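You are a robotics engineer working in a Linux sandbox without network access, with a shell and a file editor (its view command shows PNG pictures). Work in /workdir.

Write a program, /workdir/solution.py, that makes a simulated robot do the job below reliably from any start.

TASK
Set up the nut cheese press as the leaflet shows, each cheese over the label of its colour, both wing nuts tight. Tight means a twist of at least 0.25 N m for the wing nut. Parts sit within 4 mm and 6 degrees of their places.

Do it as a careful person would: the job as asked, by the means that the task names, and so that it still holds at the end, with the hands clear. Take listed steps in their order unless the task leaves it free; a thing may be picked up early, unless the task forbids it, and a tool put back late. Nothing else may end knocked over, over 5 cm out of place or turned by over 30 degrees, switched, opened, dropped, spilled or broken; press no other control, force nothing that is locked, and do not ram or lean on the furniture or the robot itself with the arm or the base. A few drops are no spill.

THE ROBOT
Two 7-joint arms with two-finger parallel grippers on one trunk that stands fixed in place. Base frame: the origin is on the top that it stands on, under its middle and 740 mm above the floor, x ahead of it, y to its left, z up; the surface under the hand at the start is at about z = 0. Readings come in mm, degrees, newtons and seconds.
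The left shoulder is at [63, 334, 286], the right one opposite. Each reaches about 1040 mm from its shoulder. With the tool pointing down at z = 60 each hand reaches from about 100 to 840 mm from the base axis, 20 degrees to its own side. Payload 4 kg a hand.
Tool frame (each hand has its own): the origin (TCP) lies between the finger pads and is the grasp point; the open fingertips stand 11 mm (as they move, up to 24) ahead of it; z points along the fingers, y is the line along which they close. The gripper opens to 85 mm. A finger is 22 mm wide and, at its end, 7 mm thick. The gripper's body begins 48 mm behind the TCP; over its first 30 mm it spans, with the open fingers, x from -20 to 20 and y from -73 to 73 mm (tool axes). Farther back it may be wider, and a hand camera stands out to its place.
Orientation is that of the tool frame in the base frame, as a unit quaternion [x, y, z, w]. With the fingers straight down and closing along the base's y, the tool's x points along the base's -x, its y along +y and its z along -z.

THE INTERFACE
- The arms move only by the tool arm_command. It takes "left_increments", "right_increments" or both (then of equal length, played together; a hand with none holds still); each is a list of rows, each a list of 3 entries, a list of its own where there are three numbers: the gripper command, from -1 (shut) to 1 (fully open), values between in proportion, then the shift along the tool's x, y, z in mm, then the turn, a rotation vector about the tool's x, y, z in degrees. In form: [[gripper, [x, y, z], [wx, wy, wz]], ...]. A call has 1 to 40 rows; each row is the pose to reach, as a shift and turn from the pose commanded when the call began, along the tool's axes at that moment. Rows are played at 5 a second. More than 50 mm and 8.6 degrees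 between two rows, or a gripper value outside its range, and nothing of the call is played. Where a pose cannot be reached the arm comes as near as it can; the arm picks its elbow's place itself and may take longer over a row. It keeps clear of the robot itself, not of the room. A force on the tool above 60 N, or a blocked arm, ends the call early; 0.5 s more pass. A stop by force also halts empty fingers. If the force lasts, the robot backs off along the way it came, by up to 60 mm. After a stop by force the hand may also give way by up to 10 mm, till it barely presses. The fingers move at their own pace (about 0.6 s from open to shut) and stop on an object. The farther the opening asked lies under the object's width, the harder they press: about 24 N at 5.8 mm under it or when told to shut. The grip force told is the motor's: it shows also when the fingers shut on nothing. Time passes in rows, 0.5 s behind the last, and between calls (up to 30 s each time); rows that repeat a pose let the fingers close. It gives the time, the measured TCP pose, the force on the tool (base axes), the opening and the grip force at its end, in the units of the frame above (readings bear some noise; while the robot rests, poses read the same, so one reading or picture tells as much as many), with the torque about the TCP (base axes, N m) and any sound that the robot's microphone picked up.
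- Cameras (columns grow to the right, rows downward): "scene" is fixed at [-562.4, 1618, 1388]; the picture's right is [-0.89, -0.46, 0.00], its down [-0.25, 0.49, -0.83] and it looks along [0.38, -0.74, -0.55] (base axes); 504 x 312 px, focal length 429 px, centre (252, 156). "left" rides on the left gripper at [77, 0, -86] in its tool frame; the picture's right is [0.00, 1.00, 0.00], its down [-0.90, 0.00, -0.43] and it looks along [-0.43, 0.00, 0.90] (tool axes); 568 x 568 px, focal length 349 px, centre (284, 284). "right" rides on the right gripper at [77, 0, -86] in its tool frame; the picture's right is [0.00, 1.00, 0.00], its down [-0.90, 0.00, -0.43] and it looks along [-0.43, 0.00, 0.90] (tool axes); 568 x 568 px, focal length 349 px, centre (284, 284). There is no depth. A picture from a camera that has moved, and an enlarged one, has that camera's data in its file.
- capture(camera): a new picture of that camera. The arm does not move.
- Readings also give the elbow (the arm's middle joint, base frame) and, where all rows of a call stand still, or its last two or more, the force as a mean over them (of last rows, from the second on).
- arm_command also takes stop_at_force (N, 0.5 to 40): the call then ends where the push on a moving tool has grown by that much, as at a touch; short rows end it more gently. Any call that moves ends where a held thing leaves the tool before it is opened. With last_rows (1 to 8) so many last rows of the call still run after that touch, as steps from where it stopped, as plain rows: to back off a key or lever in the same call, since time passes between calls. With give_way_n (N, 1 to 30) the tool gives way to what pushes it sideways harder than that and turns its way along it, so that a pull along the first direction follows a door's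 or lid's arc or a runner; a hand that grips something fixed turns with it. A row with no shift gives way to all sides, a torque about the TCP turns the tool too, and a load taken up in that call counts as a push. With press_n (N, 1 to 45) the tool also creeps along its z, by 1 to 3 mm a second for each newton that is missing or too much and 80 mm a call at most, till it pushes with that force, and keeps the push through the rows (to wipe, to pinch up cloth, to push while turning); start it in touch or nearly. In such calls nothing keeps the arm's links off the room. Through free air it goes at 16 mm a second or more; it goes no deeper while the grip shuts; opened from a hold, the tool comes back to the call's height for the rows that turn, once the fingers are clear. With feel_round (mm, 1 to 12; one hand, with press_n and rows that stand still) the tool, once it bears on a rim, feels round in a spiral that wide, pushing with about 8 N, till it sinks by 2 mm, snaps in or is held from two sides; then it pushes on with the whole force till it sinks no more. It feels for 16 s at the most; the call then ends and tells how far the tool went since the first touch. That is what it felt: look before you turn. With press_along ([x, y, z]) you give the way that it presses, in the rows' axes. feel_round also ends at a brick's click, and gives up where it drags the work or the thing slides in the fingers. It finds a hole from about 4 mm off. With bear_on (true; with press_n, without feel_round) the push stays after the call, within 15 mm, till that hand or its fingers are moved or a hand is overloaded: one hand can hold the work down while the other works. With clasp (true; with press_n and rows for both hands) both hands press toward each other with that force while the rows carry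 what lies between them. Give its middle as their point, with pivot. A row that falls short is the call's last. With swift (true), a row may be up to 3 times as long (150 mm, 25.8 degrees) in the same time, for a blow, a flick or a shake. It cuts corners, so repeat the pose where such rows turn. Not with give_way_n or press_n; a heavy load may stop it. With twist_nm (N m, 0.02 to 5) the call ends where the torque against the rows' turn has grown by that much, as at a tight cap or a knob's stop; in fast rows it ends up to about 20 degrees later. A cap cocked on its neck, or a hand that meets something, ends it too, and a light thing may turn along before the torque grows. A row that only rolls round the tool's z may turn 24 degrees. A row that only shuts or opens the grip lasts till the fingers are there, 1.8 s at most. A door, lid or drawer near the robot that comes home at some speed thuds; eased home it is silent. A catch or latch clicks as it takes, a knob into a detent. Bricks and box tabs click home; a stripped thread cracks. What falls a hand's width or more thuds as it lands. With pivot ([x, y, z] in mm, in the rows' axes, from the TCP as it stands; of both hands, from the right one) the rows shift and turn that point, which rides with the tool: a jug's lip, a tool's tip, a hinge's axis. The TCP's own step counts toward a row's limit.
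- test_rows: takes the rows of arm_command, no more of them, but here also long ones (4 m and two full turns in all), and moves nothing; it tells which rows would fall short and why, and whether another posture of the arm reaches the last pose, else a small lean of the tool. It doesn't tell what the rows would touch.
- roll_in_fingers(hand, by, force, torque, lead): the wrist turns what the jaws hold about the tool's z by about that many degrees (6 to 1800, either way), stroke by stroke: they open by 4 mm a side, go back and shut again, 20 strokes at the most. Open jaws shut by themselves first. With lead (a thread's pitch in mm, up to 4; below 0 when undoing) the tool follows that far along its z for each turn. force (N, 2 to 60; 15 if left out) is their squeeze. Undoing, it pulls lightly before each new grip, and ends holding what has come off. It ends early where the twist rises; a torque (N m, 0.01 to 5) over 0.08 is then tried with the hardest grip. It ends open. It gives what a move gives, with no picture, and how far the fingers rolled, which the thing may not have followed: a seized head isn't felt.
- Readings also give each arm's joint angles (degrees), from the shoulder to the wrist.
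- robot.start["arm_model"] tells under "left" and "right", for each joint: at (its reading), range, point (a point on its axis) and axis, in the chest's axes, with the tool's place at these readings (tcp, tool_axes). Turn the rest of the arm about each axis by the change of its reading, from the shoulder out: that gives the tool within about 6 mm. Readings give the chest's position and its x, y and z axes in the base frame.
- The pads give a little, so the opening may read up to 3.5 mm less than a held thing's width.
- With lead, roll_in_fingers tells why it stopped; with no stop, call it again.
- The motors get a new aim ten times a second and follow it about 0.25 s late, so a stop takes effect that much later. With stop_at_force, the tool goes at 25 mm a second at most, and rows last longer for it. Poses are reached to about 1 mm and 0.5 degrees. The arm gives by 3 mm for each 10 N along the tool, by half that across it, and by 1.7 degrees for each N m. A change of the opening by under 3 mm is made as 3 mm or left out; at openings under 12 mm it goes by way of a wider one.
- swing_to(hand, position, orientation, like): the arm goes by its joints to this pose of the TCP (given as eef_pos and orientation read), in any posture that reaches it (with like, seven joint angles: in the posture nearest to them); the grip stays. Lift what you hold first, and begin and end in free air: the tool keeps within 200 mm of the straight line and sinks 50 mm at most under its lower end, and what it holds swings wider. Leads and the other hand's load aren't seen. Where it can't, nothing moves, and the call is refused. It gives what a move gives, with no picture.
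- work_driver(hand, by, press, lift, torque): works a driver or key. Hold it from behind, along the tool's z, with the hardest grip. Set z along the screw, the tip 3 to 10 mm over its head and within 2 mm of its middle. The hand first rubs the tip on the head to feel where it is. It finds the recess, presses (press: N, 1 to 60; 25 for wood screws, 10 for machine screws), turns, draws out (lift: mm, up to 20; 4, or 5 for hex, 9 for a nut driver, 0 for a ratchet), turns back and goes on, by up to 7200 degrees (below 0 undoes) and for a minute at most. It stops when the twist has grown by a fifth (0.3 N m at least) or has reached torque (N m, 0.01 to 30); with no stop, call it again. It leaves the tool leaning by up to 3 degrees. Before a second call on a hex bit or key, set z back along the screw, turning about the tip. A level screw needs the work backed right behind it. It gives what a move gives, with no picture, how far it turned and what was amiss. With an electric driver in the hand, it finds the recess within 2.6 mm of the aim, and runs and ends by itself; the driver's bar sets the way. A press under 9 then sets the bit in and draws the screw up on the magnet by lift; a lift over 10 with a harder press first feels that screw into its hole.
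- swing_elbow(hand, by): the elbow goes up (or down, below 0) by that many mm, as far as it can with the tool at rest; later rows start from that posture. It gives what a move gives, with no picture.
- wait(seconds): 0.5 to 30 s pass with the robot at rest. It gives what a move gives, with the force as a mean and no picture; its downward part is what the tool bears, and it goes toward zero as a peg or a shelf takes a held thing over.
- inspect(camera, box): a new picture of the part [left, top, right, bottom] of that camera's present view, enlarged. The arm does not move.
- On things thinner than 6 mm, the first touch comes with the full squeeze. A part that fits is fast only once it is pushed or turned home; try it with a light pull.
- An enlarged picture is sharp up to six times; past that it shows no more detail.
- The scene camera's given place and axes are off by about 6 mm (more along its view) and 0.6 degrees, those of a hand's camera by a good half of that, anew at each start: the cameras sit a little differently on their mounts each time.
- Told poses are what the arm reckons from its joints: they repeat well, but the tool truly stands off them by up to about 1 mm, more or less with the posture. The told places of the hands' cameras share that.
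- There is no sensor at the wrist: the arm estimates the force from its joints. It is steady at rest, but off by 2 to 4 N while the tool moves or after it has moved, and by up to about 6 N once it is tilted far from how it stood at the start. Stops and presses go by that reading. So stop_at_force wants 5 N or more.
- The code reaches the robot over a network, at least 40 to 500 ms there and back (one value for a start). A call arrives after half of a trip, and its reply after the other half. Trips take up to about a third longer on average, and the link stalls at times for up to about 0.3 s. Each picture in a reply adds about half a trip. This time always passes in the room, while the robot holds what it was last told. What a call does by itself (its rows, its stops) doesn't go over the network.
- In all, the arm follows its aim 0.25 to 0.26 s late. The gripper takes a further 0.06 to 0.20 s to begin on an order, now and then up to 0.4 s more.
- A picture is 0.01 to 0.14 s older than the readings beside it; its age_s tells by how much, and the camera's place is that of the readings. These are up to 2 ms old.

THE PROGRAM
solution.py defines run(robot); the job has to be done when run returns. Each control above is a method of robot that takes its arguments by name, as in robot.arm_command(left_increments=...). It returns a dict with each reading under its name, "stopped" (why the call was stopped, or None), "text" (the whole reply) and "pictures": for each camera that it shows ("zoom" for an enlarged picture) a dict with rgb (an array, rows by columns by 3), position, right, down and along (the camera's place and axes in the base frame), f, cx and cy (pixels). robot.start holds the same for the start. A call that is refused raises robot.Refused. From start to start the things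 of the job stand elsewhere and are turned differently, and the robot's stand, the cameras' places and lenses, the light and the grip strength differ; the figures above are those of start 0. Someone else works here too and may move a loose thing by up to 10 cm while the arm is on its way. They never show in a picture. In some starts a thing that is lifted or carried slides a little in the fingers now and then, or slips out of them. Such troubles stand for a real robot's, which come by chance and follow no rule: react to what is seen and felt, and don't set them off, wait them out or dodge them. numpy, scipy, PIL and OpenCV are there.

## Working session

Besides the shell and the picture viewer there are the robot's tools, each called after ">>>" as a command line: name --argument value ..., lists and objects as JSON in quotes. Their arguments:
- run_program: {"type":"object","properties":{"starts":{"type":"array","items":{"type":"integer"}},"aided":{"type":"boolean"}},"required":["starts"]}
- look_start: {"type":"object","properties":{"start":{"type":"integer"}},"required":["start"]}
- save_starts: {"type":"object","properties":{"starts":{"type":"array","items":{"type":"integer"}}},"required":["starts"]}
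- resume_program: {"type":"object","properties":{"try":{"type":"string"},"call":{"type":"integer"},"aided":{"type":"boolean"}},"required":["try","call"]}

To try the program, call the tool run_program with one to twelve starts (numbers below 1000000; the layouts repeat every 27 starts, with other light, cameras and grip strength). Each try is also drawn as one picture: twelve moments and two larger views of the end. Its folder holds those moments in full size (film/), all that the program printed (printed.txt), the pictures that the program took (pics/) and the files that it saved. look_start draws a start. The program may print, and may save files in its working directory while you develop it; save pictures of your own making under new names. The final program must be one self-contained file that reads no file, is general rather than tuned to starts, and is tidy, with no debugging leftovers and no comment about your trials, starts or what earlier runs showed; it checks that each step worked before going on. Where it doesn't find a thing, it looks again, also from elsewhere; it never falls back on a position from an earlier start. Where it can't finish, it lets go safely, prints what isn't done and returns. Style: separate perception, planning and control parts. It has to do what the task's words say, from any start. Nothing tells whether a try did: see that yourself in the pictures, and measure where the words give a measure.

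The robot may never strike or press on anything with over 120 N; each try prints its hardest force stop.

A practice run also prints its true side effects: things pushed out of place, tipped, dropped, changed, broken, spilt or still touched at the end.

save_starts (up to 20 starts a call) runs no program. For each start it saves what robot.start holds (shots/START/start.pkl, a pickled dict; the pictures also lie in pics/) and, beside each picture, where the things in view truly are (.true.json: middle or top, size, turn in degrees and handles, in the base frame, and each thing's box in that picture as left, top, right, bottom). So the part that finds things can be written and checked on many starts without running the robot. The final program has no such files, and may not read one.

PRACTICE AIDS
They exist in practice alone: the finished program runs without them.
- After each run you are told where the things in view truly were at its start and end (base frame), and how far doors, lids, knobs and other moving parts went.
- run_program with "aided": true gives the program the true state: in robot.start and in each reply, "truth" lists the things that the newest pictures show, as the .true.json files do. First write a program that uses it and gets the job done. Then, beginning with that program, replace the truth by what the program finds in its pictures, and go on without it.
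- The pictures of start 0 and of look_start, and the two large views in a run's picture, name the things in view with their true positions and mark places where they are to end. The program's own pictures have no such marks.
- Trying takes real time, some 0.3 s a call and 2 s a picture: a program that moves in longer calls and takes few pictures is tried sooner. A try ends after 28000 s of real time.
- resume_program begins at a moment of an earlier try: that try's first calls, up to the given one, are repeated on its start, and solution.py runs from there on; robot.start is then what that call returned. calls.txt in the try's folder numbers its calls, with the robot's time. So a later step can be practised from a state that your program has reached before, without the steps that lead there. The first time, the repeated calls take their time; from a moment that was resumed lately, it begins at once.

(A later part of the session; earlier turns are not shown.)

```bash
cd /workdir/dev/src; wc -l *; cat 1_geometry.py 2_shapes.py
```

```text
   90 1_geometry.py
  209 2_shapes.py
  245 3_perception.py
  298 4_search.py
  253 5_planning.py
  109 6_control.py
  477 7_job.py
 1681 total
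"""Set up the nut cheese press.

The parts go on in the leaflet's order: drip pan, drain plates, moulds, cheeses (each over its label),
plungers, bar, springs and wing nuts.  The program has five sections:

  shapes      the geometry of the parts and of the hand
  perception  finds the parts by fitting their edges to the hand cameras' pictures
  planning    chooses grasps and paths on a height map of what has been found
  control     moves the arms, with guarded approaches
  job         the steps of the leaflet, each checked before the next begins

Lengths are in mm, angles in degrees, poses are 4 x 4 matrices in the base frame.
"""
import collections
import contextlib
import functools
import itertools

import cv2
import numpy as np
from scipy.linalg import block_diag
from scipy.optimize import linear_sum_assignment
from scipy.spatial import cKDTree
from scipy.spatial.transform import Rotation

UP = np.array([0.0, 0.0, 1.0])


def rigid(position=(0, 0, 0), turn=(0, 0, 0)):
    """The pose with this position and rotation vector."""
    pose = np.eye(4)
    pose[:3, :3] = cv2.Rodrigues(np.radians(np.asarray(turn, float)))[0]
    pose[:3, 3] = position
    return pose


def inverse(pose):
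    return np.linalg.inv(pose)


def apply(pose, points):
    return np.asarray(points, float) @ pose[:3, :3].T + pose[:3, 3]


def turn_of(pose):
    return Rotation.from_matrix(pose[:3, :3]).as_rotvec(degrees=True)


def shifted(pose, by):
    return rigid(by) @ pose


def nudged(pose, by, turn, about=(0, 0, 0)):
    """The pose shifted, and turned in the base frame about one of its own points."""
    pivot = apply(pose, about)
    return rigid(pivot + by, turn) @ rigid(-pivot) @ pose


def bearing(vector):
    return np.degrees(np.arctan2(vector[1], vector[0]))


def levelled(pose):
    """The pose set upright, with the same place and bearing."""
    return rigid(pose[:3, 3], bearing(pose[:3, 0]) * UP)


def wrapped(angle, period=360):
    return (angle + period / 2) % period - period / 2


def lean_of(pose):
    """The angle between the pose's z axis and the vertical."""
    return np.degrees(np.arccos(np.clip(pose[2, 2], -1, 1)))


def unit(vectors):
    return vectors / (np.linalg.norm(vectors, axis=-1, keepdims=True) + 1e-12)


def grid(*axes):
    return np.stack(np.meshgrid(*axes, indexing='ij'), -1).reshape(-1, len(axes))


def spread(reach, step):
    """Evenly spaced values from -reach to reach, zero among them."""
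    count = int(np.ceil(reach / step - 1e-9))
    return np.linspace(-reach, reach, 2 * count + 1)


# ======================================================================================== shapes

class Solid:
    """A profile of (radius, height) corners swept round a rectangular core; with no core it is round.

    `edges` picks the corners that show as edges in a picture, `walls` the upright sides that show
    as outlines of a round solid.
    """
    CELL = 0.25

    def __init__(self, profile, edges=(), walls=(), core=(0, 0), at=(0, 0, 0), turn=(0, 0, 0)):
        self.profile = np.array(profile, float)
        self.edges, self.walls, self.core = edges, walls, np.array(core, float)
        self.pose = rigid(at, turn)
        self.to_local = inverse(self.pose)
        self.low = self.profile.min(0) - 1
        cells = np.round((self.profile - self.low) / self.CELL).astype(np.int32)
        section = np.zeros(cells.max(0)[::-1] + 5, np.uint8)
        cv2.fillPoly(section, [cells], 1)
        section[:, :5] = section[:, 4:5] * (self.profile[:, 0].min() == 0)
        self.section = cv2.erode(section, np.ones((3, 3), np.uint8)) > 0

    def contains(self, points):
        local = apply(self.to_local, points)
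        beyond = np.maximum(np.abs(local[:, :2]) - self.core, 0)
        rows, columns = self.section.shape
        column = np.clip((np.hypot(*beyond.T) - self.low[0]) / self.CELL + 0.5, 0, columns - 1)
        row = np.clip((local[:, 2] - self.low[1]) / self.CELL + 0.5, 0, rows - 1)
        return self.section[row.astype(int), column.astype(int)]

    def loop(self, radius, height, step):
        """Points and tangents of the closed line through one corner of the profile."""
        points, tangents = [], []
        arcs = int(np.ceil(radius * np.pi / 2 / step))
        for quarter, signs in enumerate([(1, 1), (-1, 1), (-1, -1), (1, -1)]):
            corner = self.core * signs
            for angle in (quarter + (np.arange(arcs) + 0.5) / max(arcs, 1)) * np.pi / 2:
                points.append(corner + radius * np.array([np.cos(angle), np.sin(angle)]))
                tangents.append((-np.sin(angle), np.cos(angle)))
            out = np.array([(0, 1), (-1, 0), (0, -1), (1, 0)][quarter])
            along, length = np.array([-out[1], out[0]]), 2 * self.core[quarter % 2]
            count = int(np.ceil(length / step))
            for k in range(count):
                points.append(corner + radius * out + along * length * (k + 0.5) / count)
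                tangents.append(along)
        if not points:
            return np.zeros((0, 3)), np.zeros((0, 3))
        points = np.column_stack([points, np.full(len(points), height)])
        return apply(self.pose, points), np.array(tangents) @ self.pose[:3, :2].T

    def creases(self):
        for radius, height in self.profile[list(self.edges)]:
            yield self.loop(radius, height, np.clip(0.14 * (radius + self.core.max()), 1.2, 5))

    def outlines(self, eye):
        """Points and tangents of the lines where the round walls turn away from the eye."""
        x, y, _ = apply(self.to_local, eye)
        for wall in self.walls:
            (radius, bottom), (_, top) = self.profile[wall:wall + 2]
            if np.hypot(x, y) < 1.5 * radius:
                continue
            count = int(np.clip(abs(top - bottom) / 2.5, 2, 20))
            heights = bottom + (top - bottom) * (np.arange(count) + 0.5) / count
            for side in (-1, 1):
                angle = np.arctan2(y, x) + side * np.arccos(radius / np.hypot(x, y))
                line = grid([radius * np.cos(angle)], [radius * np.sin(angle)], heights)
                yield apply(self.pose, line), np.tile(self.pose[:3, 2], (count, 1))

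    def skin(self, step):
        """Points all over the surface."""
        points = []
        for a, b in zip(self.profile, np.roll(self.profile, -1, 0)):
            for corner in np.linspace(a, b, int(np.linalg.norm(b - a) / step) + 2)[:-1]:
                points.append(self.loop(*corner, step)[0])
        if self.profile[:, 0].min() == 0:
            heights = self.profile[self.profile[:, 0] == 0, 1]
            points.append(apply(self.pose, grid(*(spread(half, step) for half in self.core), heights)))
        return np.vstack(points)


def block(x, y, z, edges=(), rounding=0.5, turn=(0, 0, 0)):
    """A box over three (from, to) ranges, turned about its middle."""
    middle, half = np.mean([x, y, z], 1), np.abs(np.diff([x, y, z])[:, 0]) / 2
    profile = [(0, -half[2]), (rounding, -half[2]), (rounding, half[2]), (0, half[2])]
    return Solid(profile, edges, core=half[:2] - rounding, at=middle, turn=turn)


def line(radius, height, core=(0, 0), at=(0, 0, 0)):
    """An edge with no substance of its own, such as the rim of a hole."""
    return Solid([(radius, height)], edges=[0], core=core, at=at)


class Shape:
    """Solids in one frame, with its origin in the middle of the underside.

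    `paint` are points that show its colour, `symmetry` is the turn after which it looks the same (0 if it is
    round), and `falls` are the rolls in which it can lie when it has tipped over.
    """

    def __init__(self, solids, colour=None, paint=None, symmetry=0, falls=()):
        self.solids, self.colour, self.paint, self.symmetry = solids, colour, paint, symmetry
        self.skin = np.vstack([solid.skin(4.0) for solid in solids])
        self.low, self.high = self.skin.min(0) - 0.5, self.skin.max(0) + 0.5
        self.height = self.skin[:, 2].max()
        self.middle = np.array([0, 0, self.height / 2])
        self.radius = np.hypot(*self.skin[:, :2].T).max()
        self.creases = [crease for solid in solids for crease in solid.creases()]
        rolled = [rigid(turn=(roll, 0, 0)) @ rigid(-self.middle) for roll in (0, *falls)]
        self.rests = [shifted(pose, -apply(pose, self.skin)[:, 2].min() * UP) for pose in rolled]

    def fine_skin(self):
        return np.vstack([solid.skin(1.4) for solid in self.solids])

    def contains(self, points):
        inside = np.all((points > self.low) & (points < self.high), axis=1)
        near = points[inside]
        inside[inside] = np.any([solid.contains(near) for solid in self.solids], axis=0)
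        return inside

    def edges(self, eye):
        lines = self.creases + [outline for solid in self.solids for outline in solid.outlines(eye)]
        return np.vstack([points for points, _ in lines]), np.vstack([tangents for _, tangents in lines])


def ring(radius, height, count=12):
    angles = np.arange(count) * 2 * np.pi / count
    return np.column_stack([radius * np.cos(angles), radius * np.sin(angles), np.full(count, height)])


SLOTS = (-65.5, 0.0, 65.5)      # along the pan: its three rings, and the slab's three labels
RODS = (-116.0, 116.0)          # along the slab
ROD_TOP, BAR_SEAT = 155.5, 101.3
TRAY_FLOOR = 4.0

TRAY = Shape(
    [Solid([(0, 0), (12, 0), (12, 13), (5, 13), (5, TRAY_FLOOR), (0, TRAY_FLOOR)], edges=[2], core=(137, 127.5))],
    'grey', grid(spread(120, 40), spread(120, 40), [TRAY_FLOOR]), symmetry=180)
RAILS = Shape([block((84, 136), (y - 4, y + 4), (TRAY_FLOOR, 16)) for y in (-60, 60)])    # on the bar's tray
SLAB = Shape(
    [Solid([(0, 0), (10, 0), (10, 23.2), (4, 23.2), (4, 19), (0, 19)], edges=[1, 2], core=(120, 42)),
     line(0.5, 22, core=(104.5, 39.5)), line(0.5, 19.1, core=(102.5, 37.5))]
    + [Solid([(0, 19), (7, 19), (7, 26.5), (4, 26.5), (4, 154), (3, ROD_TOP), (0, ROD_TOP)],
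             edges=[2, 5], walls=[3], at=(x, 0, 0)) for x in RODS],
    'grey', grid(spread(90, 30), spread(30, 30), [19]), symmetry=180)
ROD = Shape(
    [Solid([(0, 120), (4, 120), (4, 154), (3, ROD_TOP), (0, ROD_TOP)], edges=[2, 3], walls=[1])],
    'grey', ring(1.5, ROD_TOP))
PAN = Shape(
    [Solid([(0, 0), (6, 0), (7.7, 17.1), (5.4, 17.1), (4, 4), (0, 4)], edges=[2, 3], core=(95, 30))]
    + [Solid([(27.3, 4), (30.3, 4), (30.3, 7.6), (27.3, 7.6)], edges=[2, 3], at=(x, 0, 0)) for x in SLOTS],
    'grey', grid(spread(80, 20), spread(20, 20), [4]), symmetry=180)
PLATE = Shape(
    [Solid([(0, 0), (27, 0), (27, 8), (22.3, 8), (22.3, 12), (20.7, 14), (0, 14)], edges=[1, 2, 3, 4, 5])],
    'blue', np.vstack([ring(19, 14), ring(25, 8), ring(21, 0)]), falls=[180])
MOULD = Shape(
    [Solid([(23, 0), (27, 0), (27, 47.5), (23, 47.5)], edges=[1, 2, 3], walls=[1])],
    'grey', ring(25, 47.5), falls=[90])
CHEESE = Shape(
    [Solid([(0, 0), (19.6, 0), (22.1, 2.8), (22.1, 21.3), (19.6, 24), (0, 24)], edges=[2, 3, 4], walls=[2])],
    'cheese', np.vstack([ring(8, 24), ring(16, 24), ring(12, 0)]), falls=[90])
PLUNGER = Shape(
    [Solid([(0, 0), (21.5, 0), (22.5, 1.2), (22.5, 12.2), (11, 13), (11, 38.2), (10.2, 39.6), (0, 39.6)],
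           edges=[2, 3, 4, 6], walls=[2, 4])],
    'wood', np.vstack([ring(6, 40), ring(18, 13), ring(12, 0)]), falls=[90, 113])
BAR = Shape(
    [Solid([(0, 0), (3, 0), (3, 15.4), (0, 15.4)], edges=[1, 2], core=(126, 13))]
    + [line(4.7, 15.7, at=(x, 0, 0)) for x in RODS],
    'wood', grid(spread(105, 15), spread(10, 10), [16]), symmetry=180)
SPRING = Shape(
    [Solid([(4.9, 1), (8, 1), (8, 28.4), (4.9, 28.4)], edges=[1, 2, 3], walls=[1])],
    'red', ring(6.5, 28.4), falls=[90])
NUT = Shape(
    [Solid([(4.4, 0), (8.8, 0), (8.8, 11.3), (4.4, 11.3)], edges=[1, 2, 3])]
    + [block((7 * side, 21 * side), (-2, 2), (10.5, 17.5), edges=[1, 2], turn=(0, -48 * side, 0))
       for side in (-1, 1)],
    'grey', ring(6.6, 11.3), symmetry=180, falls=[90])


def fingertip(opening):
    """How far the fingertips stand ahead of the TCP: they swing forward as they close."""
    return np.sqrt(57.15 ** 2 - (opening / 2 - 5) ** 2) - 32.1


@functools.lru_cache(maxsize=None)
def hand_shape(opening):
    """The gripper with its wrist and camera, in the tool frame."""
    half, tip = opening / 2, fingertip(opening)
    solids = [block((-20, 20), (-42, 42), (-90, -55), rounding=5),
              Solid([(0, -260), (46, -260), (46, -140), (38, -135), (38, -78), (0, -78)]),
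              block((30, 62), (-13, 13), (-135, -105)), block((62, 100), (-14, 14), (-120, -80)),
              block((-58, -32), (-20, 20), (-125, -85)), block((40, 85), (-45, 45), (-175, -140))]
    for side in (-1, 1):
        def limb(width, inner, outer, back, front):
            return block((-width / 2, width / 2), (side * inner, side * outer), (back, front))

        def link(width, thickness, a, b):
            (y, z), (dy, dz) = np.add(a, b) / 2, np.subtract(b, a)
            length = np.hypot(dy, dz) / 2 + thickness / 3
            return block((-width / 2, width / 2), (side * y - thickness / 2, side * y + thickness / 2),
                         (z - length, z + length), turn=(-side * bearing((dz, dy)), 0, 0))

        solids += [limb(22, half, half + 7.5, tip - 38, tip), limb(15, half + 6, half + 13, tip - 40, tip - 7),
                   limb(27, half + 3, half + 30, tip - 56, tip - 39),
                   link(39, 13, (13, -77), (half + 8, tip - 45)),
                   link(27, 13, (half + 25, tip - 51), (55 + half / 6, 2 * tip - 109))]
    return Shape(solids)
```

```bash
cd /workdir/dev/src; cat 3_perception.py
```

```text
# ==================================================================================== perception

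class Thing:
    """A shape at a pose.  `fit` tells how well pictures bore it out, `shown` how much of its edges they showed
    (summed over the pictures) and `tint` in what colour."""

    def __init__(self, name, shape, pose):
        self.name, self.shape, self.pose = name, shape, pose
        self.fit, self.shown, self.tint = 0.0, 0.0, None

    @property
    def middle(self):
        return apply(self.pose, self.shape.middle)

    @property
    def credit(self):
        """The fit, counted the less the less there was to see."""
        return self.fit * min(1, 0.4 + 0.6 * self.shown)

    def contains(self, points):
        return self.shape.contains(apply(inverse(self.pose), points))


def sample(image, pixels, interpolation=cv2.INTER_LINEAR):
    """The image's values at a two-dimensional array of pixel places; zero outside."""
    return cv2.remap(image, (pixels - 0.5).astype(np.float32), None, interpolation)


class View:
    """A picture from a hand camera.  `mount` is the camera's true pose in the frame of its told pose."""

    def __init__(self, picture, tool, opening, mount):
        self.rgb = picture['rgb'].astype(np.float32)
        self.focal, self.centre = picture['f'], np.array([picture['cx'], picture['cy']])
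        self.told = np.eye(4)
        axes = np.column_stack([picture['right'], picture['down'], picture['along']])
        self.told[:3, :3], self.told[:3, 3] = Rotation.from_matrix(axes).as_matrix(), picture['position']
        self.hand = Thing('hand', hand_shape(round(opening)), tool)
        self.set_mount(mount)
        smooth = cv2.GaussianBlur(self.rgb, (0, 0), 0.7)
        self.slopes = [cv2.Sobel(smooth, -1, dx, 1 - dx, scale=1 / 8) for dx in (1, 0)]
        self.grain = (1.2 + 0.012 * cv2.GaussianBlur(self.rgb.mean(2), (0, 0), 3)) ** 2

    def set_mount(self, mount):
        self.mount, self.camera = mount, self.told @ mount
        self.to_camera, self.eye = inverse(self.camera), self.camera[:3, 3]

    def to_pixels(self, local):
        return self.centre + self.focal * local[..., :2] / np.maximum(local[..., 2:], 1)

    def project(self, points):
        return self.to_pixels(apply(self.to_camera, points))

    def normals(self, points, tangents):
        along = unit(self.project(points + 0.1 * tangents) - self.project(points))
        return np.column_stack([-along[:, 1], along[:, 0]])

    def in_frame(self, points, border=4):
        pixels = self.project(points)
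        return np.all((pixels > border) & (pixels < np.array(self.rgb.shape[1::-1]) - border), axis=-1)

    def pixel_size(self, point):
        return np.linalg.norm(point - self.eye) / self.focal

    def clear(self):
        """A mask of the pixels that the hand does not cover."""
        mask = np.ones(self.rgb.shape[:2], np.float32)
        for solid in self.hand.shape.solids:
            local = apply(self.to_camera @ self.hand.pose, solid.skin(6.0))
            local = local[local[:, 2] > 20]
            if len(local) > 2:
                cv2.fillConvexPoly(mask, cv2.convexHull(self.to_pixels(local).astype(np.int32)), 0)
        return cv2.erode(mask, np.ones((9, 9), np.uint8))

    def tints(self):
        """For each pixel log(red / green) and log(green / blue), with the picture's colour cast taken out."""
        smooth = cv2.GaussianBlur(self.rgb, (0, 0), 1.0)
        tints = -np.diff(np.log(smooth + 6), axis=2)
        plain = (self.clear > 0) & (smooth.min(2) > 30) & (smooth.max(2) < 245) & (np.abs(tints).max(2) < 0.3)
        cast = np.median(tints[plain], axis=0) if plain.any() else 0
        return (tints - cast) * (smooth.min(2, keepdims=True) < 225)

    def nearest_edges(self, pixels, normals, window):
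        """Along each normal: the distance to the likeliest edge, and how clear that edge is (0 to 1)."""
        steps = spread(np.ceil(2 * window + 1), 0.5)
        places = pixels[:, None] + steps[:, None] * normals[:, None]
        gx, gy = (sample(slope, places, cv2.INTER_CUBIC) for slope in self.slopes)
        nx, ny = normals.T[..., None, None]
        across, along = ((gx * nx + gy * ny) ** 2).mean(2), ((gx * ny - gy * nx) ** 2).mean(2)
        clarity = np.maximum(across - 2 * along, 0) / (across + along + sample(self.grain, places) + 1e-3)
        strength = np.sqrt(across)
        peak = (strength >= np.roll(strength, 1, 1)) & (strength > np.roll(strength, -1, 1))
        peak[:, [0, -1]] = False
        best = np.argmax(peak * clarity * np.sqrt(strength) * np.exp(-0.5 * (steps / window) ** 2), axis=1)
        rows, best = np.arange(len(pixels)), np.clip(best, 1, len(steps) - 2)
        before, top, after = (strength[rows, best + k] for k in (-1, 0, 1))
        fraction = np.clip(0.5 * (after - before) / np.maximum(2 * top - before - after, 1e-6), -0.5, 0.5)
        return steps[best] + 0.5 * fraction, (peak * clarity)[rows, best]


RAY_STEPS = np.concatenate([[0.9, 1.6, 2.5, 3.6], np.arange(5, 60, 2.0), np.arange(60, 260, 3.5)])


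def unhidden(points, eye, things):
    """Which of the points none of the things hides from the eye."""
    free = np.ones(len(points), bool)
    distance = np.linalg.norm(eye - points, axis=1)
    steps = np.minimum(RAY_STEPS, distance[:, None] - 45)
    rays = points[:, None] + steps[..., None] * unit(eye - points)[:, None]
    low, high = rays.min((0, 1), initial=np.inf), rays.max((0, 1), initial=-np.inf)
    for thing in things:
        corners = apply(thing.pose, grid(*zip(thing.shape.low, thing.shape.high)))
        if np.all(corners.max(0) > low) and np.all(corners.min(0) < high):
            free[free] = ~thing.contains(rays[free].reshape(-1, 3)).reshape(-1, len(RAY_STEPS)).any(1)
    return free


def visible_edges(thing, view, others):
    """The points and tangents of the thing's edges that the view should show, in the thing's frame."""
    points, tangents = thing.shape.edges(apply(inverse(thing.pose), view.eye))
    world = apply(thing.pose, points)
    seen = view.in_frame(world)
    seen[seen] = unhidden(world[seen], view.eye, [thing, view.hand, *others])
    return points[seen], tangents[seen]


def edge_gaps(thing, view, points, tangents, window):
    """For each edge point: its gap to the picture's edge, that edge's clarity, and how the gap answers
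    to a shift and turn of the thing and to a shift and turn of the camera."""
    world = apply(thing.pose, points)
    pixels, normals = view.project(world), view.normals(world, tangents @ thing.pose[:3, :3].T)
    gap, clarity = view.nearest_edges(pixels, normals, window)
    shift = np.column_stack([((view.project(world + 0.1 * axis) - pixels) * normals).sum(1) / 0.1
                             for axis in np.eye(3)])
    axes = view.camera[:3, :3]
    of_thing = np.hstack([shift, np.radians(np.cross(world - thing.middle, shift))])
    of_camera = -np.hstack([shift @ axes, np.radians(np.cross(world - view.eye, shift)) @ axes])
    return gap, clarity, of_thing, of_camera


TINTS = {'grey': [(0, 0)], 'blue': [(-0.36, -0.35)], 'wood': [(0.24, 0.35)], 'red': [(0.8, 0.05)],
         'cheese': [(-0.13, 0.47), (0.01, 0.13), (0.45, 0.6)]}


def likeness(tints, colour):
    """How near the tints lie to the named colour, from 0 to 1."""
    return np.max([np.exp(-0.5 * ((tints - tint) ** 2).sum(-1) / (0.13 + 0.15 * np.hypot(*tint)) ** 2)
                   for tint in TINTS[colour]], axis=0)


def tints_at(points, views, things):
    """The tints that the views show at those of the points that the things leave in sight."""
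    tints = [np.zeros((0, 2))]
    for view in views:
        seen = points[view.in_frame(points) & unhidden(points, view.eye, [view.hand, *things])]
        if len(seen):
            tints.append(sample(view.tints, view.project(seen)[None])[0])
    return np.vstack(tints)


def leeway(shift=0.0, turn=0.0, axes=np.eye(3)):
    """How far a pose may be off: shifts along three axes and turns about them, as a matrix."""
    return block_diag(axes * shift, axes * turn)


def refine(things, views, others, freedom, windows, mount_freedom=leeway()):
    """Move the things, within their freedom, till their edges lie on those in the pictures; set their fits.

    Edges are sought within each of the `windows` (pixels) in turn.  With `mount_freedom` the camera's
    seat on the hand is corrected too.
    """
    scale = block_diag(*[freedom] * len(things), mount_freedom)
    poses, mounts = [thing.pose for thing in things], [view.mount for view in views]
    sights = [(k, view, *visible_edges(thing, view, [other for other in (*things, *others) if other is not thing]))
              for k, thing in enumerate(things) for view in views]
    sights = [sight for sight in sights if len(sight[2]) > 8]
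    for thing in things:
        thing.fit = 0.0
    if not sights:
        return
    owner = np.concatenate([np.full(len(points), k) for k, _, points, _ in sights])
    share = np.concatenate([np.full(len(points), min(1, 60 / len(points))) for _, _, points, _ in sights])
    state = np.zeros(len(scale))
    for window in windows:
        found = [edge_gaps(things[k], view, points, tangents, window) for k, view, points, tangents in sights]
        gap, clarity, of_thing, of_camera = map(np.concatenate, zip(*found))
        slope = np.hstack([of_thing * (owner == k)[:, None] for k in range(len(things))] + [of_camera]) @ scale
        step = np.zeros(len(scale))
        for _ in range(4):
            weight = share * clarity / (1 + ((gap - slope @ step) / (0.6 * window)) ** 2)
            normal = slope.T @ (slope * weight[:, None]) + np.eye(len(scale))
            step = np.linalg.solve(normal, slope.T @ (weight * gap) - state)
        state += step
        *moves, seat = (scale @ state).reshape(-1, 2, 3)
        for thing, pose, move in zip(things, poses, moves):
            thing.pose = nudged(pose, *move, thing.shape.middle)
        for view, mount in zip(views, mounts):
            view.set_mount(mount @ rigid(*seat))
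    agreement = clarity * np.exp(-0.5 * ((gap - slope @ step) / 1.2) ** 2)
    for k in np.unique(owner):
        thing = things[k]
        tints = tints_at(apply(thing.pose, thing.shape.paint), views, [*things, *others])
        thing.fit = float(agreement[owner == k].mean())
        thing.shown = np.sum(owner == k) / len(thing.shape.edges(1000 * UP)[0])
        if len(tints):
            thing.fit *= min(1, 0.3 + 1.4 * likeness(tints, thing.shape.colour).mean())
            thing.tint = np.median(tints, axis=0)


GOOD_FIT = 0.42


def fitted(thing, views, others, freedom, guesses=None):
    """A copy of the thing, refined from its pose and, unless that fits well, from other guesses.

    A guess is a shift and a turn; left out, they are the steps to the bounds of the freedom.
    """
    if guesses is None:
        guesses = [sign * step for step in freedom.T if step.any() for sign in (1, -1)]
    window = max(3, 2 / min(view.pixel_size(thing.middle) for view in views))
    best = None
    for step in [np.zeros(6), *guesses]:
        trial = Thing(thing.name, thing.shape, nudged(thing.pose, *np.reshape(step, (2, 3)), thing.shape.middle))
        refine([trial], views, others, freedom, np.geomspace(window, 1.5, 4))
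        refine([trial], views, others, freedom / 3, (1.2, 1))
        if best is None or trial.fit > best.fit + 0.02:
            best = trial
        if best.fit > 0.7 and thing.shape is not BAR:
            break
    return best


def as_held(part, view, others):
    """The part as the picture shows it between the fingers, where it may have slid down, swung or rolled."""
    axes, pad = view.hand.pose[:3, :3], apply(view.hand.pose, 19 * UP)
    for rolls, loose in (([0], 0), ([7, -7, 14, -14], 1)):
        guesses = [(*apply(rigid(pad, turn), part.middle - pad - slide * UP) - part.middle, *turn)
                   for turn in grid(rolls, (0, 7, -7, 14, -14), [0]) @ axes.T for slide in (0, 3.5, 7, 10.5, 14)]
        freedom = leeway((0.8, 0.15 + loose, 1.5), (2 * loose, 1, 3 * (part.shape is NUT)), axes)
        seen = fitted(part, [view], others, freedom, guesses)
        if seen.fit > GOOD_FIT:
            break
    return seen
```

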